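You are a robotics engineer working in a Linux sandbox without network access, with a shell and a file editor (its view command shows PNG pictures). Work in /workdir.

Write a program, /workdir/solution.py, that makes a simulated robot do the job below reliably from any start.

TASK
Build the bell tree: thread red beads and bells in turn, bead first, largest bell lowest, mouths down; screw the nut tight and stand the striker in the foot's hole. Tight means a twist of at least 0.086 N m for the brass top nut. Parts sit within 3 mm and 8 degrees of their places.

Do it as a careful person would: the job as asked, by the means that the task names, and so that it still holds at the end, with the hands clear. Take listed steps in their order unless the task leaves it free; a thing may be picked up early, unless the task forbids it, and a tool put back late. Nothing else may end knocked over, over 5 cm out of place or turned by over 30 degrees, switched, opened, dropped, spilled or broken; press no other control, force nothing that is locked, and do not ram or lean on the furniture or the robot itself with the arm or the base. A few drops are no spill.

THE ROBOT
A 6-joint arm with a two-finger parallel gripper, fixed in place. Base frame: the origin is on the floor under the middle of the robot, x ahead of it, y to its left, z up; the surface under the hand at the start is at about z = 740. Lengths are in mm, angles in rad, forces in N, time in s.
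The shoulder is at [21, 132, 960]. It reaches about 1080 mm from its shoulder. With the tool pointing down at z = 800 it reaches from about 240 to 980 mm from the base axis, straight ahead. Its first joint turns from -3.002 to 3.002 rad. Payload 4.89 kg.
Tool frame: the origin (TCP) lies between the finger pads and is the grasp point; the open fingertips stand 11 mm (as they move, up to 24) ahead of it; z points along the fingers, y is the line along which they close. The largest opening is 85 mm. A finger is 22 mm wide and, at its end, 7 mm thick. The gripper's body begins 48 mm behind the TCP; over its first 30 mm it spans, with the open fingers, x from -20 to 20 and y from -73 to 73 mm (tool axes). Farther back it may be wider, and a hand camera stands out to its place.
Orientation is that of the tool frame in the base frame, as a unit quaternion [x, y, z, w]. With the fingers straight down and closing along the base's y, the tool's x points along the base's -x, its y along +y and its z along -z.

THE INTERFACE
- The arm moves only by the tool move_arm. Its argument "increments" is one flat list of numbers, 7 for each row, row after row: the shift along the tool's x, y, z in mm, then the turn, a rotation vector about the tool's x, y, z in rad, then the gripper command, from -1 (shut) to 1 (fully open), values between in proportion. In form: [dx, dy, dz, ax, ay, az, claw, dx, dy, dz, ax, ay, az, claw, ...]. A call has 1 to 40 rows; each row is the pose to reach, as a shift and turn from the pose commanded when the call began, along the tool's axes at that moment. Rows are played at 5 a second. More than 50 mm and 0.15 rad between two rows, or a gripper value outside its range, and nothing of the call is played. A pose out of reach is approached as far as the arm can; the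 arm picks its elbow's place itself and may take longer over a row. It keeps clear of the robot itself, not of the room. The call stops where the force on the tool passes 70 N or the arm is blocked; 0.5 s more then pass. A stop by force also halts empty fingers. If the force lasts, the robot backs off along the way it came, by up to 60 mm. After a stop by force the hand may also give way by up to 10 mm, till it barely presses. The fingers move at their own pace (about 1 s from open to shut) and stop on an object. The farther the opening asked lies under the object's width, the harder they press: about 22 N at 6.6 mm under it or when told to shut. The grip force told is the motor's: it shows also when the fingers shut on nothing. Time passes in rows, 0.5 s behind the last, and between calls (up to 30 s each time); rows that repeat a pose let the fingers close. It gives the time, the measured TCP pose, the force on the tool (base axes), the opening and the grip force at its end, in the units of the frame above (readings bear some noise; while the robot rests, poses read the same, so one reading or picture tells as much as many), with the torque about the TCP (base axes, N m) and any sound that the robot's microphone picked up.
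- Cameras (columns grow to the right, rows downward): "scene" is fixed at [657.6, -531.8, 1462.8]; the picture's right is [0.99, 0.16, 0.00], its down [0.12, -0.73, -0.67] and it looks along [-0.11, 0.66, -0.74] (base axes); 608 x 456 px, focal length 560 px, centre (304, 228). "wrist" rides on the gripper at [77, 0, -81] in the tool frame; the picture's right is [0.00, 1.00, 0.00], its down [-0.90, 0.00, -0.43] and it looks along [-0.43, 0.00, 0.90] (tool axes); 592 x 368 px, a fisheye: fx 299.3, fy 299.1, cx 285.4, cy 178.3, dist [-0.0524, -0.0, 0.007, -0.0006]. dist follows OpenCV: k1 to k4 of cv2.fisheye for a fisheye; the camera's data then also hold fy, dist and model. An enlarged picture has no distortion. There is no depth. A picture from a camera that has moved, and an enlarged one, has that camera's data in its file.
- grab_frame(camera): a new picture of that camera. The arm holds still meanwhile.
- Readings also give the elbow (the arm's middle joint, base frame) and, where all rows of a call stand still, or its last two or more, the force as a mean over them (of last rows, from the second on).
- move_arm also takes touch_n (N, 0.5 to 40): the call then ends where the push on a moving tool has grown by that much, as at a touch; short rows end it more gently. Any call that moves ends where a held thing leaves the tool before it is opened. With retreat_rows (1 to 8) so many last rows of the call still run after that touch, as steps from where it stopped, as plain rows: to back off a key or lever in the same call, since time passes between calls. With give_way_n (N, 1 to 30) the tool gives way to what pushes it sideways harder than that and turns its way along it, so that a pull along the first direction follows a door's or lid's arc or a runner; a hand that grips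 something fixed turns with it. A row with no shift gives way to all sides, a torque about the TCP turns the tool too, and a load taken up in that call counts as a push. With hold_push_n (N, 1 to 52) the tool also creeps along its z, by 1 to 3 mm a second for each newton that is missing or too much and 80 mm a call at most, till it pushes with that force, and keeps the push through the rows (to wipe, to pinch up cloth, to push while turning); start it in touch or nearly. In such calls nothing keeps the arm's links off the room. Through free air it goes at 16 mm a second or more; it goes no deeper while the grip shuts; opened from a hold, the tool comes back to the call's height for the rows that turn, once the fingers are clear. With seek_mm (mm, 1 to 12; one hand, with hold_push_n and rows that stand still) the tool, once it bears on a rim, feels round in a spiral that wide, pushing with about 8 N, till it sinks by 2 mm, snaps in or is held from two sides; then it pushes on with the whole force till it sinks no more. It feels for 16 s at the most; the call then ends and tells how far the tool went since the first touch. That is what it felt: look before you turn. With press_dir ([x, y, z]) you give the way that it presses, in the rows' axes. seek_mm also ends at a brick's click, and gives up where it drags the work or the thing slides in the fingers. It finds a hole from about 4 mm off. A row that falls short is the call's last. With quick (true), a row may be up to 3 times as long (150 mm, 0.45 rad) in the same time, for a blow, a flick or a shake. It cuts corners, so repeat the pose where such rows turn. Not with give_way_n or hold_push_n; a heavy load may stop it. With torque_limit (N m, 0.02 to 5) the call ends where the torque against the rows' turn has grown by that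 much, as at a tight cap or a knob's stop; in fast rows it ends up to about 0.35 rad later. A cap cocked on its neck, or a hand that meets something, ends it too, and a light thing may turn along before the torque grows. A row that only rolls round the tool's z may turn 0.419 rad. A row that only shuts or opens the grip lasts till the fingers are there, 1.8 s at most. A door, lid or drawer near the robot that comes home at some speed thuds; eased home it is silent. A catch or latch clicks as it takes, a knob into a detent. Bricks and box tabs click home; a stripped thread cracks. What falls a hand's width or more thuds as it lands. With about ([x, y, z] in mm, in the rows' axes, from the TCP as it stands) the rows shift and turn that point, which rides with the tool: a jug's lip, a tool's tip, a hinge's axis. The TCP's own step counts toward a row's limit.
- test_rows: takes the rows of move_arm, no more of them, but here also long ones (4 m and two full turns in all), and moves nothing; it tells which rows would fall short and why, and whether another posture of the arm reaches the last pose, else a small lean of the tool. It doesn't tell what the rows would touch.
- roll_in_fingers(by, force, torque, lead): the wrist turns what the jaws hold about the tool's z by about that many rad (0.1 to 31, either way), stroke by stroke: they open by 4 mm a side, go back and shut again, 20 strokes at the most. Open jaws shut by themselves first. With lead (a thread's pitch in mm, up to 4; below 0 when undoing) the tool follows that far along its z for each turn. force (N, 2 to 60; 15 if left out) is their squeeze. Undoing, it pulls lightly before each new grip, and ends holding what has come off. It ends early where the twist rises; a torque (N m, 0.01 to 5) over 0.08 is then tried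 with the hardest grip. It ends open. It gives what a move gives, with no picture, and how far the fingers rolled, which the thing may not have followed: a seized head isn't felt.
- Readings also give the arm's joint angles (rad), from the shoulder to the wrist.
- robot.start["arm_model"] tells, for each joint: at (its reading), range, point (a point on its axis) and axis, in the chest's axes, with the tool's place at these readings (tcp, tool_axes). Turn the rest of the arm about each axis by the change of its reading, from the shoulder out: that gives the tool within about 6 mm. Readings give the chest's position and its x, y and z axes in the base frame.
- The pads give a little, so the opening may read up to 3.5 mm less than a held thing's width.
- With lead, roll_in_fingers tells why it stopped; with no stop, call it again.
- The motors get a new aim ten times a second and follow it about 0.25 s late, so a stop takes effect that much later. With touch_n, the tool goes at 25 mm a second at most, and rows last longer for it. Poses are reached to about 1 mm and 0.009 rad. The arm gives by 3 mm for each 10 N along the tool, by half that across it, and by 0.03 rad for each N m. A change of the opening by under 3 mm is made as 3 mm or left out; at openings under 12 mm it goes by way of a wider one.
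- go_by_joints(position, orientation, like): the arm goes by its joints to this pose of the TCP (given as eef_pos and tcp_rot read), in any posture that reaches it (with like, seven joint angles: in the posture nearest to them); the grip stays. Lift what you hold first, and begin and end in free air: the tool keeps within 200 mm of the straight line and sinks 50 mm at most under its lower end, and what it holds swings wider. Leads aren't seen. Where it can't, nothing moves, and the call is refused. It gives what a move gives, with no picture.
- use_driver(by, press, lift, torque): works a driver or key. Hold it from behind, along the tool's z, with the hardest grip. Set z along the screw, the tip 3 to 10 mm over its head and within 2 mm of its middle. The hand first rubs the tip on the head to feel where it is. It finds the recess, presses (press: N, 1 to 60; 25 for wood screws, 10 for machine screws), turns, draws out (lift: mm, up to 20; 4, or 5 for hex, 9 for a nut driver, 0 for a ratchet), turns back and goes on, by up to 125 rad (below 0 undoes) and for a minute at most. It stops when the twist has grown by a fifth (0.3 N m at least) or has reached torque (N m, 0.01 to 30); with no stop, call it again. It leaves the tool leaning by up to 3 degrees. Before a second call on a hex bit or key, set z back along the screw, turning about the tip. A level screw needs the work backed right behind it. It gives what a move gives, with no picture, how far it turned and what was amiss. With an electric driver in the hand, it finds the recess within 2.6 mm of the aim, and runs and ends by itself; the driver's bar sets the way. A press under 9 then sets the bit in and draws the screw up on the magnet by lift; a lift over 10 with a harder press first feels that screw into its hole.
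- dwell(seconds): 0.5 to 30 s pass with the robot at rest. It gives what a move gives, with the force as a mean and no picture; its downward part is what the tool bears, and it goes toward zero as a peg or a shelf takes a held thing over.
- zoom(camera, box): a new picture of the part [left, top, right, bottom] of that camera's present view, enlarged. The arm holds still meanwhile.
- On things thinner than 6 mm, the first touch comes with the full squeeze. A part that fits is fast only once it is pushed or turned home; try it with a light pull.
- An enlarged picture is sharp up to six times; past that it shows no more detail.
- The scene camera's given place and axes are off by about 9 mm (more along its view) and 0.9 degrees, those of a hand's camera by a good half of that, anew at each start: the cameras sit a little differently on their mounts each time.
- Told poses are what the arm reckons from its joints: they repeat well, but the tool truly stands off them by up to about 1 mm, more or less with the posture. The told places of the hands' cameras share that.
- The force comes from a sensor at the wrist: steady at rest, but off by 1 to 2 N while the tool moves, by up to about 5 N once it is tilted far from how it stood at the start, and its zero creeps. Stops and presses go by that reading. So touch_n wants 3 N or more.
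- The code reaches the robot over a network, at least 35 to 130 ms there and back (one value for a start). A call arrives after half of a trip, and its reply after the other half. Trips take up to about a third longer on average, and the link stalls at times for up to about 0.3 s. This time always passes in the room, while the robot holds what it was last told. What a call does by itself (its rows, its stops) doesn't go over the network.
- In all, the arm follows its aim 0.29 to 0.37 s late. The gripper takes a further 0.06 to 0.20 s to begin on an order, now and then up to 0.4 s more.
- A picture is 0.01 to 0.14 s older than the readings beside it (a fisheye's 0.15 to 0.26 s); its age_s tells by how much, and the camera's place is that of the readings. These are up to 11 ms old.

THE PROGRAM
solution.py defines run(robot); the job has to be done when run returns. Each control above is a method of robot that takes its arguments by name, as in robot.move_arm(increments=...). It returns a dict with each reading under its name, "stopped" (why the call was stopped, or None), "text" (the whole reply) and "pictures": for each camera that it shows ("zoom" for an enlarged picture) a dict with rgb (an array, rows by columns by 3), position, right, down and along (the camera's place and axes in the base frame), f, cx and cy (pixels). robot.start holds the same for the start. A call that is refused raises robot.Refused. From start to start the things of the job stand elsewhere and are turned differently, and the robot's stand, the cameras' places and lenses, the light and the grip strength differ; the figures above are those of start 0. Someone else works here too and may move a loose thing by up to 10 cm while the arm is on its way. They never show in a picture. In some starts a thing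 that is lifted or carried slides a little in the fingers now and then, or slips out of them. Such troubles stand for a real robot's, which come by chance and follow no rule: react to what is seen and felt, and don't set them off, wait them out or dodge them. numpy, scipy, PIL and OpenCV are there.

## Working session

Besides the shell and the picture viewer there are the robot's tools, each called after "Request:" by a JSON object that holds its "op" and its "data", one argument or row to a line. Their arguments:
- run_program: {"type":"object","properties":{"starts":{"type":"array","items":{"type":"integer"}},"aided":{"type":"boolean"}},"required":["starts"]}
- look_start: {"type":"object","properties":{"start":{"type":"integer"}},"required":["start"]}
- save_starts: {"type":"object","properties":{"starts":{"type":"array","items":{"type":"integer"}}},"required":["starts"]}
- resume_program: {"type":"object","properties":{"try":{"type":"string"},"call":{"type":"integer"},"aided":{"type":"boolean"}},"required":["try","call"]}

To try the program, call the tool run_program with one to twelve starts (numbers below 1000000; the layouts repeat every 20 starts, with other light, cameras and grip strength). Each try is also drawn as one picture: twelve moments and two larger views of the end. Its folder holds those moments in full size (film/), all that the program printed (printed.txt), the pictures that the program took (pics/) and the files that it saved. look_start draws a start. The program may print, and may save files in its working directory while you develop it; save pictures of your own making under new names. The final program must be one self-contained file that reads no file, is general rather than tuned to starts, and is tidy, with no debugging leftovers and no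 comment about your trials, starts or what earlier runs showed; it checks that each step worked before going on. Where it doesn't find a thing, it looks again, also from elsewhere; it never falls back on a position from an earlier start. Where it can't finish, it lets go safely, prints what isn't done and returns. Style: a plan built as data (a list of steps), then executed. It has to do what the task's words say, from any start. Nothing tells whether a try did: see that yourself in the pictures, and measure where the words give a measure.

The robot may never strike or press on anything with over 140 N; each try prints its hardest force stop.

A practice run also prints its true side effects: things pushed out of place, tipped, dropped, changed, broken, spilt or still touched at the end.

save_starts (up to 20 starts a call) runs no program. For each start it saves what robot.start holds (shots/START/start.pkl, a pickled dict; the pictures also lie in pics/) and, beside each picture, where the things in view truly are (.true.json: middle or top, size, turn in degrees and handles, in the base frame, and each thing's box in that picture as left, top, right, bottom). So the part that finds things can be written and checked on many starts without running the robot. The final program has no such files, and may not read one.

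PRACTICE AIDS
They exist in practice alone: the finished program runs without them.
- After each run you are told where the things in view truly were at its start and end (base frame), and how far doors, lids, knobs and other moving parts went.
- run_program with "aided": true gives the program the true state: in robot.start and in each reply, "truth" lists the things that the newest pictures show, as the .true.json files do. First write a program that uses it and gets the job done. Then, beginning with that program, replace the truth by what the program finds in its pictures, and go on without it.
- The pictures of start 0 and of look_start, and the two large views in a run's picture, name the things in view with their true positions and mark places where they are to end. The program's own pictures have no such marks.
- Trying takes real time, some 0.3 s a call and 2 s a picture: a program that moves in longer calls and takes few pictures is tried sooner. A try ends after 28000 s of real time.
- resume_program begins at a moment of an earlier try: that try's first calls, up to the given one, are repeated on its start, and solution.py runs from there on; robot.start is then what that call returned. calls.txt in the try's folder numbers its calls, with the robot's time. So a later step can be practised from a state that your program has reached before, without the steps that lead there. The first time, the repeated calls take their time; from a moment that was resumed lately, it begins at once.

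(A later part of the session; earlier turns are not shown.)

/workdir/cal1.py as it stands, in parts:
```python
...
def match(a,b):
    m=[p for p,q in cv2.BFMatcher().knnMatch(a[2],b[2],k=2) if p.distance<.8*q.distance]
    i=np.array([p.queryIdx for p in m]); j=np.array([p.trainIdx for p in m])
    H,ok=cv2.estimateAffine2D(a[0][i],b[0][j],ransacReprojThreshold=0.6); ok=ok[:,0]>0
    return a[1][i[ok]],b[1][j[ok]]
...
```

```bash
cd /workdir && python3 - <<'EOF'
import glob,re,numpy as np
offs=[]; res=[]
for f in sorted(glob.glob('runs/0[123]*/dbg.txt')):
    L=open(f).read().split('\n')
    for i,l in enumerate(L):
        m=re.match(r'striker \(array\(\[(.*?)\]\), ([\d.]+)',l)
        if m:
            v=[float(x) for x in m.group(1).replace(',',' ').split()]; offs.append((round(np.hypot(v[0],v[1]),1),round(float(m.group(2)),2),f[5:16]))
        if l.startswith('  pose ('):
            v=re.findall(r'-?\d+\.?\d*(?:e-?\d+)?',l.replace('np.float64',''))
            if len(v)>=4 and float(v[2])<-2:
                nxt=next((x for x in L[i+1:] if x.startswith(('  pose','TROUBLE','  width','set down','=====', '  held'))),'')
                res.append((round(float(v[2]),1),nxt[:40],f[5:16]))
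offs.sort(); print(len(offs), [o[0] for o in offs][::6], offs[-8:])
from collections import Counter
for r in sorted(res): 
    if r[0]>-5.99 or not r[1].startswith('TROUBLE'): print(r)
print(Counter(r[1] for r in res if r[0]<=-5.99 and r[1].startswith('TROUBLE')))
EOF
```

```text
61 [np.float64(0.5), np.float64(1.0), np.float64(1.0), np.float64(1.1), np.float64(1.2), np.float64(1.3), np.float64(1.4), np.float64(1.6), np.float64(1.8), np.float64(3.7), np.float64(5.2)] [(np.float64(3.2), 0.02, '018_start19'), (np.float64(3.7), 0.03, '022_start42'), (np.float64(3.8), 0.03, '034_start11'), (np.float64(4.5), 0.03, '022_start44'), (np.float64(4.7), 0.03, '022_start50'), (np.float64(4.9), 0.02, '017_start4/'), (np.float64(5.0), 0.05, '023_start56'), (np.float64(5.2), 0.28, '037_start94')]
(-5.6, '  width 0.0', '035_start93')
(-5.6, 'TROUBLE the fingers met something', '035_start96')
(-4.6, '  width 17.7', '035_start94')
(-4.5, '  width 31.2', '027_start70')
(-2.6, 'TROUBLE the fingers met something', '027_start81')
(-2.1, '  width 47.3', '027_start78')
Counter({'TROUBLE the fingers met something': 23})
```

```bash
cd /workdir && ls && wc -l src/*
```

```text
__pycache__
an.py
an2.py
an3.py
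an4.py
an5.py
an6.py
base.py
cal1.py
col1.py
e1.py
e10.py
e11.py
e12.py
e13.py
e14.py
e15.py
e16.py
e17.py
e18.py
e19.py
e2.py
e20.py
e21.py
e22.py
e23.py
e3.py
e4.py
e5.py
e6.py
e7.py
e8.py
e9.py
ed.py
final.sh
ld.py
lint.py
m.png
m1.png
m2.png
me9.pkl
meas.py
mk.sh
mkres.py
mont.py
ov.txt
ov0.png
ov1.png
overview.py
pics
prof.pkl
prof.py
prof2.py
prof3.py
runs
sc.py
shots
solution.py
solution_v54.py
src
src_v1
src_v2
src_v3
src_v4
src_v41
src_v52
src_v53
src_v54
start0
t1.py
t2.py
t3.py
t4.py
t5.py
t6.py
t7.py
t8.py
tmp.py
v1.py
   133 src/a_head.py
   295 src/b_vision.py
   234 src/c_arm.py
   772 src/d_job.py
    13 src/y_cam.py
    30 src/y_flip.py
    25 src/y_res.py
    76 src/y_scen.py
    34 src/y_slip.py
    27 src/y_strk.py
    42 src/z_dev.py
  1681 total
```

```bash
cd /workdir && cat src/d_job.py
```

```text
# ---------------------------------------------------------------- the job

STATION = 30.0      # this far beyond the rod, the camera sees both the stand and a held part
INSPECTION = -60.0  # from here it sees the stack aslant
TRAVEL_LEAN = 0.36  # the most that the hand leans on its way
AMPLE_ROOM = 6.0    # between the hand and other things
WARILY = {"step": 5, "touch_n": 10}  # how the hand moves where it may meet something
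SUPPORTS = (BOARD_HEIGHT, 0.0, FOOT_HEIGHT)  # what a part may rest on, as heights over the table


def working_leans(kind):
    """The least, the best and the greatest lean of the tool at which a part is put in its place."""
    if kind is STRIKER:
        return 0.25, 0.3, 1.1  # the lean keeps the gripper clear of the tree
    return (-0.04, 0.0, 0.04) if kind is NUT else (-0.35, 0.0, 0.35)


def grasp_place(part, yaw, lean):
    """Where the TCP goes so that the fingertips just clear the part's lower end and what it rests on."""
    axes = attitude(yaw, lean)
    slant = abs(upright_lean(part.axis @ axes))
    if part.kind.grip_height:
        tips = part.base + part.kind.grip_height * part.axis + min(part.kind.grip_width - 2, 8) * axes[:, 2]
    elif is_askew(part.axis @ axes):
        tips = part.middle + 8 * axes[:, 2]
    elif slant < 1.3:
        tips = part.base + (2.2 + FINGER_WIDTH / 2 * np.sin(min(slant, 0.35))) * part.axis
    else:  # upside down, a part is taken across its rim
        tips = part.base + 8 * axes[:, 2]
    margin = 2.2 if part.kind.grip_width > 10 else 0.0  # for a thin shaft, the tips go right down
    tips[2] = max(tips[2], part.bottom + margin + FINGER_WIDTH / 2 * abs(np.sin(lean)))
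    return tips - finger_reach(part.kind.grip_width) * axes[:, 2]


def awkwardness(part):
    """How far a pose is from one in which a part is best let go: upright, or flat for the striker."""
    tilt = np.arccos(np.clip(part.axis[2], -1, 1))
    if part.kind is STRIKER:
        return abs(tilt - np.pi / 2)
    if part.kind in BELLS and tilt > 1.7:  # too steep to tip upright: better on its crown than rolling on its rim
        return 2.5 + (np.pi - tilt) / 3
    return tilt


def drag(part):
    """The way along which a steep bell, bearing on its rim, is drawn so that it turns in the fingers toward upright."""
    if part.kind not in BELLS or not -0.2 < part.axis[2] < 0.7:
        return np.zeros(3)
    return unit(level(part.axis, 0)) * part.kind.radius * (part.axis[2] - 0.85)


class Job:
    def __init__(self, robot):
        self.robot, self.arm = robot, Arm(robot)
        self.table_z = TABLE_Z
        self.foot = None         # where the rod stands on the foot
        self.facing = 0.0        # the direction from the robot to the stand
        self.marks = None        # the foot's speckles, and where the rod stood among them
        self.parts = []          # the loose parts as last seen
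        self.board_spots = []    # wherever a loose part has been seen, there may be a board
        self.stack = []          # what is on the rod, from the bottom up
        self.taken = None        # the part that was taken last, as it lay
        self.origin = None       # the pose at which it was taken
        self.mishaps = []        # where, and at which yaw, the empty hand has got into trouble
        self.vacant = []         # level spots from which bells have been taken
        self.hole = None         # from the rod to the striker's hole
        self.attempt = 0         # how often the present step has been tried before
        self.nut_rise = np.inf   # how far over its seat the nut was last seen
        self.nut_tight = False

    # -- getting about

    @property
    def tip(self):
        return self.foot + ROD_LENGTH * UP

    @property
    def clear_z(self):
        """The height at which the hand, and what it holds, pass over the rod."""
        hang = np.linalg.norm(self.arm.held.base) if self.arm.held else 0
        return self.table_z + FOOT_HEIGHT + ROD_LENGTH + 21 + max(hang, 27)

    @property
    def lean_z(self):
        """The height at which the hand may swing into and out of a strong lean."""
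        return self.table_z + FOOT_HEIGHT + ROD_LENGTH + 10

    def advance(self, goal, **pose):
        """A straight move; down beside the tree, it ends at a touch."""
        beside_tree = self.foot is not None and gap(goal, self.foot) < 110 and goal[2] < self.tip[2] - 10
        self.arm.go(goal, **pose, **(WARILY if beside_tree else {}))

    def travel(self, goal, yaw=None, lean=0.0, opening=None):
        """Go up, across and down to a pose: over the loose parts, and over the rod where the way leads past it."""
        arm, high = self.arm, self.clear_z
        if abs(arm.lean) > TRAVEL_LEAN:
            arm.go(level(arm.goal, max(arm.goal[2], self.lean_z)))
            arm.go(arm.within_reach(arm.goal), lean=0.0)
        if abs(lean) > TRAVEL_LEAN:
            above = level(goal, max(goal[2], self.lean_z))
            self.travel(arm.within_reach(above), yaw, opening=opening)
            arm.go(above, lean=lean)
            arm.go(goal, **WARILY)
            return
        start, end = (level(point, max(point[2], high - 108)) for point in (arm.goal, goal))
        near = [point for point in np.linspace(start, end, 41)
                if point[2] < high - 1 and (self.foot is None or gap(point, self.foot) < 135)]
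        way = [start, end]
        if near:
            way[1:1] = [level(point, high) for point, stop in ((near[0], start), (near[-1], end)) if stop[2] < high - 1]
        while len(way) > 2 and gap(way[1], start) < 1:
            way.pop(0)
        if way[0][2] > arm.goal[2] + 1:
            arm.go(way[0])
        for point in way[1:]:
            self.advance(point, yaw=self.facing if yaw is None else yaw, lean=lean, opening=opening)
        if goal[2] < end[2] - 0.5:
            self.advance(goal)

    def best_pose(self, options, part):
        """Of (merit, position, yaw, lean, opening, ...), the rest of the best in reach and clear of all but this part."""
        others = [other for other in self.parts + self.stack if gap(other.middle, part.middle) > 12]
        things = np.array([(*other.middle[:2], other.surface()[:, 2].max(), other.kind.radius) for other in others]
                          + [(*self.foot, FOOT_RADIUS), (*self.tip, ROD_RADIUS)])
        ground = np.array([(*spot[:2], self.table_z + BOARD_HEIGHT, BOARD_MARGIN) for spot in self.board_spots]
                          + [(0, 0, self.table_z, np.inf)])

        def room(position, yaw, lean, opening):
            axes = attitude(yaw, lean)
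            centres, radii = self.arm.spheres(position, axes, opening)
            bulky = radii > 20  # the fingers may come close to the ground
            least = min(clearance(centres, radii, things), clearance(centres[bulky], radii[bulky], ground), AMPLE_ROOM)
            strain = max(self.arm.strain(position + height * UP, axes) for height in (0, self.lean_z - position[2]))
            return least - 2 * strain

        best, top = None, -np.inf
        for merit, *pose in sorted(options, key=lambda option: -option[0]):
            if merit + AMPLE_ROOM <= top:
                break
            space = room(*pose[:4])
            score = merit + min(space, 5 * space)
            if space > -7 and score > top:
                best, top = pose, score
        DBG('  pose', best and (best[1] - self.facing, best[2], room(*best[:4]), top))
        if best is None:
            raise Trouble(f"there is no room for the hand at the {part.kind.name}")
        return best

    def yaws(self, preferred):
        """Yaws that the wrist can take, each with its merit."""
        return [(yaw, np.cos(yaw - preferred)) for yaw in self.facing + np.linspace(-2.1, 2.1, 43)]

    def scene(self):
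        picture = self.robot.grab_frame(camera="scene")["pictures"]["scene"]
        return View(picture, white_balance(picture["rgb"]))

    # -- the stand

    def find_stand(self):
        arm, z = self.arm, self.table_z + FOOT_HEIGHT
        self.foot = None
        hint = find_rod(self.scene(), z, [0, 0], 980)
        spots = [] if hint is None else [hint]
        spots += [radius * heading(a) for a in (0, 0.45, -0.45, 0.9, -0.9, 1.35, -1.35) for radius in (550, 780)]
        for spot in spots:
            self.facing = bearing(spot)
            self.travel(arm.within_reach(level(spot - 30 * heading(self.facing), self.clear_z + 60)), opening=FULL_OPENING)
            self.foot = find_rod(arm.look(circle(level(spot, z), 200)), z, spot, 220)
            if self.foot is not None:
                self.facing = bearing(self.foot)
                return
        raise Trouble("the stand isn't seen")

    def look_at_stand(self, reach=FOOT_RADIUS + 4):
        return self.arm.look([*circle(self.foot, reach), *circle(self.tip, 15)])

    def measure_stand(self):
        """Find the stand, and use it to calibrate the hand camera."""
        self.find_stand()
        arm, ahead, left = self.arm, heading(self.facing), heading(self.facing + np.pi / 2)
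        poses = [(0, 0, 50, 0), (0, 0, 50, 1.6), (0, 0, 50, 0.8), (0, 0, 50, -0.8), (0, 0, 50, -1.6),
                 (20, 0, 120, 0), (-30, 50, 50, 0), (-30, -50, 50, 0), (-85, 0, -50, 0)]
        pictures = []
        for forward, sideways, height, turn in poses:
            self.travel(arm.within_reach(self.tip + forward * ahead + sideways * left + height * UP), self.facing + turn)
            pictures.append(self.look_at_stand().picture)
        result = calibrate(pictures, arm.gains, self.foot)
        if result is None or result[2] > 0.7:
            raise Trouble("the pictures of the stand disagree")
        arm.mount_error, self.foot[2] = result[:2]
        self.sight_rod()
        # One finger's end touches the rod's tip: that ties the camera's heights to the fingertips.
        arm.go(self.tip + 3.5 * left + (finger_reach(0) + 22) * UP, opening=0, pause=4)
        if not arm.lower(self.tip[2] + finger_reach(0) - 20, step=1.0, force=3.0):
            raise Trouble("the rod's tip wasn't felt")
        rise = arm.position[2] - finger_reach(0) - self.tip[2]
        arm.mount_error = arm.mount_error + np.r_[View(pictures[0]).axes.T @ (rise * UP), 0, 0, 0]
        self.foot[2] += rise
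        self.table_z = self.foot[2] - FOOT_HEIGHT
        self.sight_rod()
        DBG('calib', arm.mount_error.round(4).tolist(), result[2], 'rise', rise, 'foot', self.foot)

    def sight_rod(self):
        """Measure the rod's tip, and note the foot's speckles, by which the stand is followed from now on."""
        self.travel(level(self.foot, self.clear_z), opening=60)
        view = self.look_at_stand()
        foot = find_rod(view, self.foot[2], self.foot, 40)
        outline = None if foot is None else end_outline(view, "brass", foot + ROD_LENGTH * UP, UP)
        tip = outline and fit(Part(ROD_TIP, foot + ROD_LENGTH * UP), [outline], LEVEL)
        if not tip or tip.misfit > 0.4:
            raise Trouble("the rod's tip isn't seen")
        DBG('tip', tip.base, tip.misfit)
        self.foot = level(tip.base, self.foot[2])
        self.marks = speckles(view, self.foot, FOOT_RADIUS - 5), self.foot

    def track_stand(self, reach=FOOT_RADIUS - 5):
        """Measure the stand's place anew. Returns the picture and how far the stand has moved, inf if it isn't seen."""
        view = self.look_at_stand(reach + 9)
        match = match_speckles(self.marks[0], speckles(view, self.foot, reach))
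        if match is None:
            DBG('stand not matched')
            return view, np.inf
        motion = cv2.estimateAffinePartial2D(match[0][:, :2].copy(), match[1][:, :2].copy())[0]
        shift = level(motion @ [*self.marks[1][:2], 1] - self.foot[:2], 0)
        DBG('track', shift, len(match[0]))
        self.foot = self.foot + shift
        for part in self.stack:
            part.base = part.base + shift
        return view, np.linalg.norm(shift)

    def face_stand(self, forward, lean=0.0, opening=None):
        """Go to a place over the stand, and follow the stand if it has been moved. Returns the picture from there."""
        detours = [(60, 0), (160, 0), (-40, 0), (60, 120), (60, -120), (60, 0)]
        for _ in range(4):
            self.travel(level(self.foot + forward * heading(self.facing), self.clear_z), lean=lean, opening=opening)
            view, shift = self.track_stand()
            if shift < 3:
                return view
            while shift == np.inf and detours:
                ahead, left = detours.pop(0)
                spot = self.foot + ahead * heading(self.facing) + left * heading(self.facing + np.pi / 2)
                self.travel(self.arm.within_reach(level(spot, self.clear_z + 50)))
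                shift = self.track_stand(200)[1]
        raise Trouble("the stand isn't seen at rest")

    # -- loose parts

    def note(self, part):
        self.forget(part)
        self.parts.append(part)

    def forget(self, part):
        self.parts = [other for other in self.parts if gap(other.middle, part.middle) > 15]

    def recognise(self, view):
        """The loose parts in a picture: lying as noted before, or else taken to stand upright on a board or the foot."""
        board_z, parts = self.table_z + BOARD_HEIGHT, []
        tree = np.linspace(self.foot, self.seat(BEAD).base, 30)
        for colour in COLOURS:
            for outline in outlines(view, colour, view.scale(view.point(view.size / 2, board_z))):
                if np.linalg.norm(view.pixel(tree) - outline.middle, axis=1).min() < 22 * view.scale(self.foot):
                    continue
                on_foot = gap(view.point(outline.middle, self.foot[2] + 10), self.foot) < FOOT_RADIUS
                z, kinds = (self.foot[2], [*KINDS, HOLE_RING]) if on_foot else (board_z, KINDS)
                guesses = [standing(kind, view.point(outline.middle, z + (kind.height - kind.sunk) / 2), z)
                           for kind in kinds if kind.colour == colour]
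                guess = min(guesses, key=lambda guess: np.abs(outline.errors(guess)).mean())
                noted = [part for part in self.parts if part.kind.colour == colour and gap(part.middle, guess.middle) < 25]
                part = min((fit(part, [outline], LEVEL) for part in [guess, *noted]), key=lambda part: part.misfit)
                if part.misfit < 0.3 * part.kind.height:
                    parts.append(part if part.misfit < 2 else Part(guess.kind, guess.base, UP, part.seen, part.misfit))
        return parts

    def take_in(self, spot, reach):
        """Look at what lies within reach of a spot, and note it."""
        spot = level(spot, self.table_z + BOARD_HEIGHT)
        view = self.arm.look([*circle(spot, reach + 25), *circle(spot + 60 * UP, 25)])
        seen = [part for part in self.recognise(view) if gap(part.middle, spot) < reach]
        self.parts = [part for part in self.parts if gap(part.middle, spot) >= reach]
        for part in seen:
            self.note(part)
            self.board_spots.append(part.base)
< truncated lines 285-456 >
...def grasp(self, part):
        """Take the part that the fingers are over."""
        arm, kind = self.arm, part.kind
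        place = grasp_place(part, arm.yaw, arm.lean)
        if arm.move(place, step=5, touch_n=5) and arm.position[2] > place[2] + 4:
            raise Trouble("the fingers met something")
        opening = arm.opening
        arm.grip(0)
        DBG('  width', arm.width)
        held = arm.to_tool(part)
        if not arm.gripping or not (is_askew(held.axis) or abs(arm.width - kind.grip_width) < 2.6):
            arm.grip(opening)
            raise Trouble(f"the fingers didn't close on the {kind.name}")
        axis = held.axis if is_askew(held.axis) else unit(held.axis * [1, 0, 1])
        arm.held = Part(kind, held.middle * [1, 0, 1] - axis * kind.height / 2, axis)
        self.taken, self.origin = part, (place, arm.yaw, arm.lean)
        if kind in BELLS and not part.tumbled and gap(part.base, self.foot) > 125:
            self.vacant.append(part.base)
        arm.go(arm.goal + 20 * UP, step=10)

    def set_down(self, kind):
        """Set the held part down on a vacant spot, or where it lay, so that it is easier to take again."""
        arm = self.arm
        self.forget(self.taken)
        spots = [spot for spot in self.vacant
                 if all(gap(spot, part.middle) > part.kind.radius + kind.radius + 20 for part in self.parts)]
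        spots = spots or [level(self.taken.middle, self.taken.bottom)]
        options = []
        for (yaw, merit), lean in product(self.yaws(arm.yaw), [np.clip(arm.held_lean, LEANS[0], LEANS[-1]), *LEANS[::2]]):
            hanging = Part(kind, attitude(yaw, lean) @ arm.held.base, attitude(yaw, lean) @ arm.held.axis)
            rightward = hanging.axis @ heading(self.facing - 1.4)  # a lying part is best reached when it points this way
            merit += 3 * rightward - 12 * awkwardness(hanging) - 2 * abs(lean)
            offset = level(hanging.middle, hanging.bottom) + drag(hanging)
            options += [(merit, spot - offset, yaw, lean, arm.width + 16, spot) for spot in spots]
        place, yaw, lean, _, spot = self.best_pose(options, self.taken)
        DBG('set down', place, spot, lean)
        self.travel(place + 35 * UP, yaw, lean)
        arm.lower(place[2] - 8, step=2.5, force=4)
        way = drag(arm.from_tool(arm.held))
        if way.any():
            arm.press_down(12, pause=2)
            arm.press_down(12, arm.goal + way, step=1)
            # Straightening the hand lifts the fingertips' corners off the board, so that the bell can sink further.
            rim = arm.from_tool(arm.held).base + 8 * unit(way)
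            arm.press_down(12, level(rim - attitude(arm.yaw) @ arm.held.base, arm.goal[2]), lean=0.0, step=1, pause=2)
            DBG('dragged', way)
        arm.release()
        arm.move(arm.goal + 30 * UP)
        self.note(standing(kind, spot, spot[2]))

    def pick(self, kind):
        """Take a part so that it can be put in its place."""
        least, _, greatest = working_leans(kind)
        for _ in range(5):
            self.grasp(self.locate(kind))
            held = self.arm.held
            if held.kind is kind and least < self.arm.held_lean < greatest and not is_askew(held.axis):
                return
            DBG('setting upright', self.arm.held_lean, self.arm.held.axis)
            self.set_down(kind)
        raise Trouble(f"the {kind.name} doesn't stay upright")

    def fit_held(self):
        """The held part as a new picture shows it, or None."""
        arm = self.arm
        guess = arm.from_tool(arm.held)
        if guess.kind is STRIKER:
            outline = end_outline(arm.look(circle(guess.base, 25)), "wood", guess.base, -guess.axis)
            end = outline and fit(Part(STRIKER_TIP, guess.base, -guess.axis), [outline], LEVEL)
            return end and Part(STRIKER, end.base, misfit=end.misfit)
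        outline = held_outline(arm.look(guess.surface(12)), guess)
        part = outline and fit(guess, [outline])
        DBG('  held', arm.held.base, 'free', part and (arm.to_tool(part).base, part.misfit), 'flat', outline and arm.to_tool(fit(guess, [outline], LEVEL)).base)
        if part and abs(part.base[2] - guess.base[2]) < 1 + 18 / guess.kind.radius:  # no more than one picture can tell
            return fit(guess, [outline], LEVEL)
        return part

    def see_held(self):
        """Measure where the part sits in the fingers, as it may have slid; if need be, against another background."""
        arm = self.arm
        for shift in (0, 20, 20):
            if shift:
                arm.go(arm.goal + shift * heading(arm.yaw))
            part = self.fit_held()
            DBG('  held', part and (arm.to_tool(part).base, part.misfit))
            if part and part.misfit < 1.1:
                arm.held = arm.to_tool(part)
                return
        raise Trouble(f"the {arm.held.kind.name} isn't seen upright in the fingers")

    def held_offset(self):
        """From the TCP to the held part's lower end."""
        return attitude(self.arm.yaw, self.arm.lean) @ self.arm.held.base

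    def depth_in(self, mouth):
        """How far the held part's lower end is below a point."""
        return mouth[2] - self.arm.position[2] - self.held_offset()[2]

    def feed(self, mouth, least, most, step=2.5, force=7):
        """Lower the held part onto the rod or into a hole, by least to most mm; feel round where it bears too early."""
        for attempt in range(3):
            if attempt == 2:
                self.arm.press_down(5, pause=2, seek_mm=4)
            self.arm.lower(mouth[2] - self.held_offset()[2] - most, step, force)
            DBG('  ok fed' if self.depth_in(mouth) >= least else '  TOUCH at', self.depth_in(mouth))
            if self.depth_in(mouth) >= least:
                return
        raise Trouble(f"the {self.arm.held.kind.name} doesn't go into its place")

    def recover(self, on_the_spot):
        """After a trouble: put back what is still held, or set it down on the spot; open the fingers and rise."""
        arm, held = self.arm, self.arm.held
        arm.held = None
        arm.settle()
        arm.adopt_measured()
        if not held and arm.position[2] < self.lean_z - 50:
            self.mishaps.append((arm.position, arm.yaw))
        if held and arm.gripping:
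            arm.held = held
            place, yaw, lean = self.origin
            if not on_the_spot:
                self.travel(place + 30 * UP, yaw, lean)
            arm.lower(self.table_z, step=3.0, force=5)
            self.note(arm.from_tool(held) if on_the_spot else self.taken)
        lost = held and not arm.held
        if held or arm.reading["finger_force"] > 5:
            arm.release()
        arm.go(level(arm.goal, max(arm.goal[2], self.clear_z - 108)))
        if lost:
            self.survey(arm.goal)

    # -- the steps

    def seat(self, kind):
        """Where the next part comes to rest on the rod."""
        pairs = len(self.stack) // 2
        return Part(kind, self.foot + (pairs * STACK_PITCH + (STACK_PITCH - kind.height if kind in BELLS else 0)) * UP)

    def bring_to_rod(self):
        lean = self.arm.held_lean
        self.face_stand(STATION + 60 * max(-lean, 0), lean=lean)
        self.see_held()
        self.arm.go(self.tip - self.held_offset() + 6 * UP, step=15)

    def thread(self, kind):
        """Carry a part down the rod as far as the gripper's body allows, and let it slide on."""
        arm = self.arm
        self.pick(kind)
        self.bring_to_rod()
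        depth = min(PALM - 4 - self.held_offset()[2], self.tip[2] - self.seat(kind).base[2] - 2)
        self.feed(self.tip, depth - 4, depth)
        if self.track_stand()[1] > 4:
            raise Trouble("the stand was moved")
        arm.release()

    def height_error(self, part):
        """How far above this place the top of the stack is seen to sit; inf if no such part is seen there."""
        offset = part.base - self.foot
        view = self.face_stand(INSPECTION, opening=FULL_OPENING)
        part = Part(part.kind, self.foot + offset)
        outline = top_outline(view, part)
        seen = outline and fit(part, [outline], UP)
        DBG('  ok seated' if seen and abs(seen.base[2] - part.base[2]) < 3.5 else 'seated?', part.kind.name, seen and (seen.base[2] - part.base[2], seen.misfit))
        return seen.base[2] - part.base[2] if seen and seen.misfit < 1.5 else np.inf

    def is_threaded(self, kind):
        if abs(self.height_error(self.seat(kind))) > 7:
            return False
        self.stack.append(self.seat(kind))
        self.forget(self.taken)
        return True

    def reach_round_nut(self, rise):
        """Bring the open fingers round the nut on the rod."""
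        place = self.tip + (rise - THREAD_LENGTH + 1 + finger_reach(NUT.grip_width)) * UP
        self.arm.move(place, lean=0, step=3, touch_n=5)

    def screw_nut(self):
        arm = self.arm
        if -3 < self.nut_rise < THREAD_LENGTH + 2:
            # The nut is on the rod but not home: a turn back lets it find the thread anew.
            self.face_stand(0, opening=NUT.grip_width + 12)
            self.reach_round_nut(self.nut_rise)
            arm.roll(-6.3, force=40)
            if arm.gripping:
                arm.lower(arm.goal[2] - 2 * THREAD_LENGTH, step=1.0, force=4)
        else:
            self.pick(NUT)
            self.bring_to_rod()
            self.feed(self.tip, 2.2, THREAD_LENGTH - 2, step=1.0, force=4)
            arm.held = None
        stops = 0
        for by in (6.3, 31, 31, 31, 31, 31, 31):
            stopped = arm.roll(1.5 if stops else by, force=15, torque=NUT_TORQUE)
            DBG('  roll', arm.position[2] - self.tip[2], arm.reading['text'].split('\n')[-3:])
            stops = stops + 1 if stopped and "twist" in stopped else 0
            if stops == 2:
                break
            if not stopped:
                self.reach_round_nut(0)
        self.nut_tight = stops == 2

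    def is_nut_tight(self):
        """Whether the nut is down on its seat, and has withstood the torque twice running."""
        seat = Part(NUT, self.tip - THREAD_LENGTH * UP)
        self.nut_rise = self.height_error(seat)
        if abs(self.nut_rise) > 2.5 or not self.nut_tight:
            return False
        self.stack.append(seat)
        self.forget(self.taken)
        return True

    def find_hole(self, view):
        for outline in outlines(view, "brass", view.scale(self.foot)):
            ring = fit(Part(HOLE_RING, view.point(outline.middle, self.foot[2])), [outline], LEVEL)
            if ring.misfit < 1 and abs(gap(ring.base, self.foot) - HOLE_OFFSET) < 3:
                DBG('hole', ring.base, ring.misfit, gap(ring.base, self.foot))
                return ring.base
        return None

    def stand_striker(self):
        arm = self.arm
        for forward in (STATION, 110, INSPECTION):
            hole = self.find_hole(self.face_stand(forward, opening=FULL_OPENING))
            if hole is not None:
                break
        else:
            raise Trouble("the foot's hole isn't seen")
        self.hole = hole - self.foot
        self.pick(STRIKER)
        lean = arm.held_lean
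        seated = Part(STRIKER, hole - HOLE_DEPTH * UP)
        options = [(merit, seated.base - attitude(yaw, lean) @ arm.held.base, yaw, lean, STRIKER.grip_width + 18)
                   for yaw, merit in self.yaws(bearing(-self.hole))]
        place, yaw, lean, _ = self.best_pose(options, seated)
        beside = place + 80 * unit(self.hole) + (HOLE_DEPTH + 30) * UP
        self.travel(beside, yaw, lean)
        for attempt in range(3):
            self.see_held()
            if lean < 0.5 and self.track_stand()[1] > 3:  # at a greater lean, the foot is seen too flat to be measured
                raise Trouble("the stand was moved")
            hole = self.foot + self.hole
            arm.go(hole - self.held_offset() + 20 * UP)
            touched = arm.lower(hole[2] - self.held_offset()[2] - 6, step=2.5, force=5)
            if not touched or self.depth_in(hole) > 1 or attempt == 2:
                break
            # It bears on the foot, which shows how far it has slid in the fingers.
            DBG('striker bears', self.depth_in(hole))
            arm.held = arm.to_tool(Part(STRIKER, level(arm.from_tool(arm.held).base, hole[2])))
            arm.go(level(arm.goal, beside[2]))
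            arm.go(beside)
        self.feed(hole, HOLE_DEPTH - 4, HOLE_DEPTH + 12, step=2.0, force=6)
        arm.release()
        arm.go(arm.goal - 50 * arm.axes[:, 2], step=15)

    def is_striker_standing(self):
        if self.hole is None:
            return False
        self.face_stand(INSPECTION, opening=FULL_OPENING)
        head = Part(STRIKER_HEAD, self.foot + self.hole + (STRIKER.height - HOLE_DEPTH) * UP)
        outline = top_outline(self.arm.look(head.surface(20)), head)
        seen = outline and fit(head, [outline], LEVEL)
        DBG('striker', seen and (seen.base - head.base, seen.misfit))
        return bool(seen) and gap(seen.base, head.base) < 8

    def withdraw(self):
        self.travel(self.arm.within_reach(self.tip - 130 * heading(self.facing) + 130 * UP))


@dataclass
class Step:
    name: str
    action: object
    check: object = None


def make_plan(job):
    plan = [Step("find and measure the stand", job.measure_stand)]
    for kind in [kind for bell in BELLS for kind in (BEAD, bell)]:
        plan.append(Step(f"thread the {kind.name}", partial(job.thread, kind), partial(job.is_threaded, kind)))
    plan.append(Step("screw the nut tight", job.screw_nut, job.is_nut_tight))
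    plan.append(Step("stand the striker in the foot's hole", job.stand_striker, job.is_striker_standing))
    plan.append(Step("draw the hand clear", job.withdraw))
    return plan


def carry_out(job, step, attempts=8):
    """Do a step until its check passes. Returns whether it did."""
    troubles = Trouble, job.robot.Refused, ValueError, cv2.error  # the last two come from pictures that fit no model
    for attempt in range(attempts):
        job.attempt = attempt
        try:
            if attempt and step.check and step.check():
                return True
            step.action()
            if step.check is None or step.check():
                return True
            DBG('CHECK FAILED')
        except troubles as trouble:
            print(f"While trying to {step.name}: {trouble}.")
            DBG('TROUBLE', trouble)
            for on_the_spot in (False, False, True):
                with suppress(*troubles):
                    job.recover(on_the_spot)
                    break
    return False


def run(robot):
    job = Job(robot)
    plan = make_plan(job)
    for index, step in enumerate(plan):
        DBG('=====', step.name)
        if not carry_out(job, step):
            print("Not done: " + "; ".join(rest.name for rest in plan[index:]) + ".")
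            return
    print("The bell tree is built.")
```

```bash
cd /workdir && sed -n 283,460p src/d_job.py
```

```text
            self.note(part)
            self.board_spots.append(part.base)
        DBG('survey', spot, [(p.kind.name, p.base.round().tolist(), round(p.misfit, 2)) for p in seen])
        return seen

    def survey(self, spot):
        self.travel(self.arm.within_reach(level(spot, self.clear_z + 40)), opening=FULL_OPENING)
        self.take_in(spot, 135)

    def hints(self, view, colour, reach):
        """Spots within reach of the stand where a picture shows a colour, the richest first."""
        _, _, stats, middles = cv2.connectedComponentsWithStats(view.mask(colour))
        places = view.point(middles, self.table_z + BOARD_HEIGHT + 10)
        hints = [place for place, area in zip(places, stats[:, cv2.CC_STAT_AREA])
                 if 90 < gap(place, self.foot) < reach and 60 < area / view.scale(place) ** 2 < 4000]
        while hints:
            group = max(([b for b in hints if gap(a, b) < 115] for a in hints), key=len)
            yield (np.min(group, 0) + np.max(group, 0)) / 2
            hints = [hint for hint in hints if not any(hint is member for member in group)]

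    def search_spots(self, colour):
        """Where to look for a part: by the scene camera's hints, all round the stand, then by hints from high above."""
        yield from self.hints(self.scene(), colour, 450)
        yield from circle(self.foot, 150, 6)
        for spot in circle(level(self.foot, self.table_z), 330, 6):
            self.travel(self.arm.within_reach(spot + 480 * UP - 120 * heading(self.facing)), opening=FULL_OPENING)
            yield from self.hints(self.arm.look(circle(spot, 400)), colour, 750)

    def examine(self, rough, kind):
        """Look at a doubtful part from four sides; if it is of this kind, note how it lies."""
        arm, middle, seen = self.arm, level(rough.middle, self.table_z + BOARD_HEIGHT + 5), []
        for forward, sideways in ((50, 0), (0, 130), (-70, 0), (0, -130)):
            spot = middle + forward * heading(self.facing) + sideways * heading(self.facing + np.pi / 2)
            self.travel(arm.within_reach(level(spot, self.clear_z)), opening=FULL_OPENING)
            view = arm.look(circle(middle, kind.radius + kind.height))
            found = [(gap(view.point(outline.middle, middle[2]), middle), outline)
                     for outline in outlines(view, kind.colour, view.scale(middle))]
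            seen += [outline for off, outline in sorted(found, key=lambda pair: pair[0])[:1] if off < 30]
        part = fit_any_pose(kind, middle, seen) if len(seen) >= 3 else None
        DBG('examined', kind.name, len(seen), part and (part.middle, part.axis, part.bottom, part.misfit))
        if part is None or part.misfit > 1.5 * kind.tolerance:
            return
        part = part.reversed if kind is BEAD and part.axis[2] < 0 else part
        axis = part.axis if part.tumbled or kind is STRIKER else UP  # the striker may lean in its board
        part = Part(kind, part.middle - kind.height / 2 * axis, axis)
        sag = min((self.table_z + height - part.bottom for height in SUPPORTS), key=abs)
        part.base[2] += sag if abs(sag) < 4 else 0
        self.forget(rough)
        self.note(part)

    def square_yaws(self, part):
        """The yaws at which the fingers close across the part's axis, each with its merit."""
        if not part.tumbled or part.axis[2] < -0.98:
            return self.yaws(self.facing)
        centre = bearing(part.middle) - 0.25  # the middle of the last joint's range
        turns = (bearing(part.axis) - centre + np.array([0, np.pi])) % (2 * np.pi) - np.pi
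        return [(centre + turn, 0) for turn in turns if abs(turn) < 2.8]

    def square_grasps(self, part):
        """Grasps across the part's axis; those from which it needs least turning have most merit."""
        least, best, greatest = working_leans(part.kind)
        for (yaw, merit), lean in product(self.square_yaws(part), LEANS):
            needed = upright_lean(part.axis @ attitude(yaw, lean))
            beyond = 3 * abs(needed - np.clip(needed, LEANS[0], LEANS[-1])) + abs(lean - np.clip(lean, -0.9, 0.6))
            yield merit + 15 * (least < needed < greatest) - 8 * abs(needed - best) - 10 * beyond, yaw, lean, part

    def askew_grasps(self, part):
        """Grasps that only serve to fetch a tumbled part out of a tight spot; they keep a little to one side of it."""
        for (yaw, merit), lean, shift in product(self.yaws(self.facing), LEANS[7::3], (-4, 4)):
            endwise = abs(part.axis @ attitude(yaw)[:, 1])
            yield merit + 10 * endwise - 8 * abs(lean) - 90, yaw, lean, replace(part, base=part.base + shift * heading(yaw))

    def spare_grasps(self, part):
        """Grasps that only serve to fetch the striker out of a tight spot."""
        for (yaw, merit), lean, kind in product(self.square_yaws(part), (-0.3, 0.0, 0.3), STRIKER_HOLDS):
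            yield merit + kind.grip_height / 20 - 30 * abs(lean) - 45, yaw, lean, replace(part, kind=kind)

    def choose_grasp(self, part):
        """The best grasp that is unlike those that have failed: position, yaw, lean, opening, and the part as aimed at."""
        grasps = [*self.square_grasps(part)]
        if part.tumbled:
            grasps += self.spare_grasps(part) if part.kind is STRIKER else self.askew_grasps(part)
        if part.tumbled and part.kind is BEAD:  # its ends are alike
            grasps += self.square_grasps(part.reversed)
        options = []
        for merit, yaw, lean, aim in grasps:
            place = grasp_place(aim, yaw, lean)
            near, play = (8, 8) if aim.kind in STRIKER_HOLDS else (50, 20 if self.attempt < 2 else 12)
            sameness = sum(np.cos(yaw - tried) ** 6 for spot, tried in self.mishaps if gap(spot, place) < near)
            options.append((merit - 120 * sameness, place, yaw, lean, aim.kind.grip_width + play, aim))
        return self.best_pose(options, part)

    def approach(self, part, kind, tolerance):
        """Come down on a noted part, looking at it on the way. Returns it if it is of this kind and rests there."""
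        arm, seen = self.arm, []
        if part.tumbled:  # it has just been examined, and from low down it would run together with its neighbours
            place, yaw, lean, opening, part = self.choose_grasp(part)
            self.travel(place + 50 * UP, yaw, lean, opening)
            return part
        for height in (115, 50, 24):
            if len(seen) < 2:
                _, yaw, lean, opening, _ = self.choose_grasp(part)
            place = grasp_place(part, yaw, lean) + height * UP
            if seen and np.allclose((yaw, lean), (arm.yaw, arm.lean), atol=0.25):
                self.advance(place, yaw=yaw, lean=lean, opening=opening)
            else:
                self.travel(place, yaw, lean, opening + 6)
            if seen:
                view = arm.look(part.surface(14))
                found = [outline for outline in outlines(view, kind.colour, view.scale(part.middle))
                         if np.abs(outline.errors(part)).mean() < (4 if len(seen) == 1 else 1.5)]
            else:
                found = [other.seen[0] for other in self.take_in(part.middle, 80)
                         if other.kind.colour == kind.colour and gap(other.middle, part.middle) < 15]
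            if not found:
                DBG('not there', kind.name, height)
                self.survey(part.middle)
                return None
            seen.append(found[0])
            part = self.identify(part, seen)
            self.note(part)
            DBG('  look', part.kind.name, part.base, part.misfit)
            if len(seen) > 1 and (part.kind is not kind or part.misfit > tolerance):
                DBG('not it', part.kind.name, part.base, part.misfit)
                return None
        return part

    def identify(self, rough, seen):
        """The part that fits these outlines best; in two of them it may prove another size, or stand higher or lower."""
        if rough.kind is STRIKER or len(seen) == 1:
            return fit(rough, seen[-2:], LEVEL)
        heights = SUPPORTS if gap(rough.base, self.foot) < FOOT_RADIUS else SUPPORTS[:2]
        fits = [fit(standing(kind, rough.base, self.table_z + height), seen, LEVEL)
                for kind in KINDS if kind.colour == rough.kind.colour for height in heights]
        return min(fits, key=lambda part: part.misfit)

    def locate(self, kind):
        """Find a part of this kind and end with the open fingers just over it."""
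        spots, surveyed, approached, examined = self.search_spots(kind.colour), [], [], []

        def visits(places, part):
            return sum(gap(part.middle, place) < 15 for place in places)

        def tolerance(part):
            if visits(examined, part):
                return 2 * kind.tolerance
            return 0 if part.tumbled or self.attempt >= 3 else kind.tolerance

        while len(approached) < 12:
            alike = [part for part in self.parts
                     if part.kind.colour == kind.colour and abs(part.kind.radius - kind.radius) < 9]
            alike.sort(key=lambda part: (part.kind is not kind, gap(part.base, self.foot)))
            likely = [part for part in alike
                      if part.kind is kind and part.misfit < tolerance(part) and visits(approached, part) < 3]
            doubtful = [part for part in alike if part.misfit >= tolerance(part) and not visits(examined, part)]
            # A bead that has fallen on the foot goes first, before the tree grows over it.
            if likely and not (kind is BEAD and doubtful and gap(doubtful[0].base, self.foot) < FOOT_RADIUS):
                approached.append(likely[0].middle)
                found = self.approach(likely[0], kind, tolerance(likely[0]))
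                if found:
                    return found
            elif doubtful:
                examined.append(doubtful[0].middle)
                self.examine(doubtful[0], kind)
            elif (spot := next(spots, None)) is None:
                break
            elif gap(spot, self.arm.within_reach(spot)) < 100 and all(gap(spot, other) > 60 for other in surveyed):
                surveyed.append(spot)
                self.survey(spot)
        raise Trouble(f"no {kind.name} is found")

    # -- handling

    def grasp(self, part):
        """Take the part that the fingers are over."""
        arm, kind = self.arm, part.kind
        place = grasp_place(part, arm.yaw, arm.lean)
        if arm.move(place, step=5, touch_n=5) and arm.position[2] > place[2] + 4:
```

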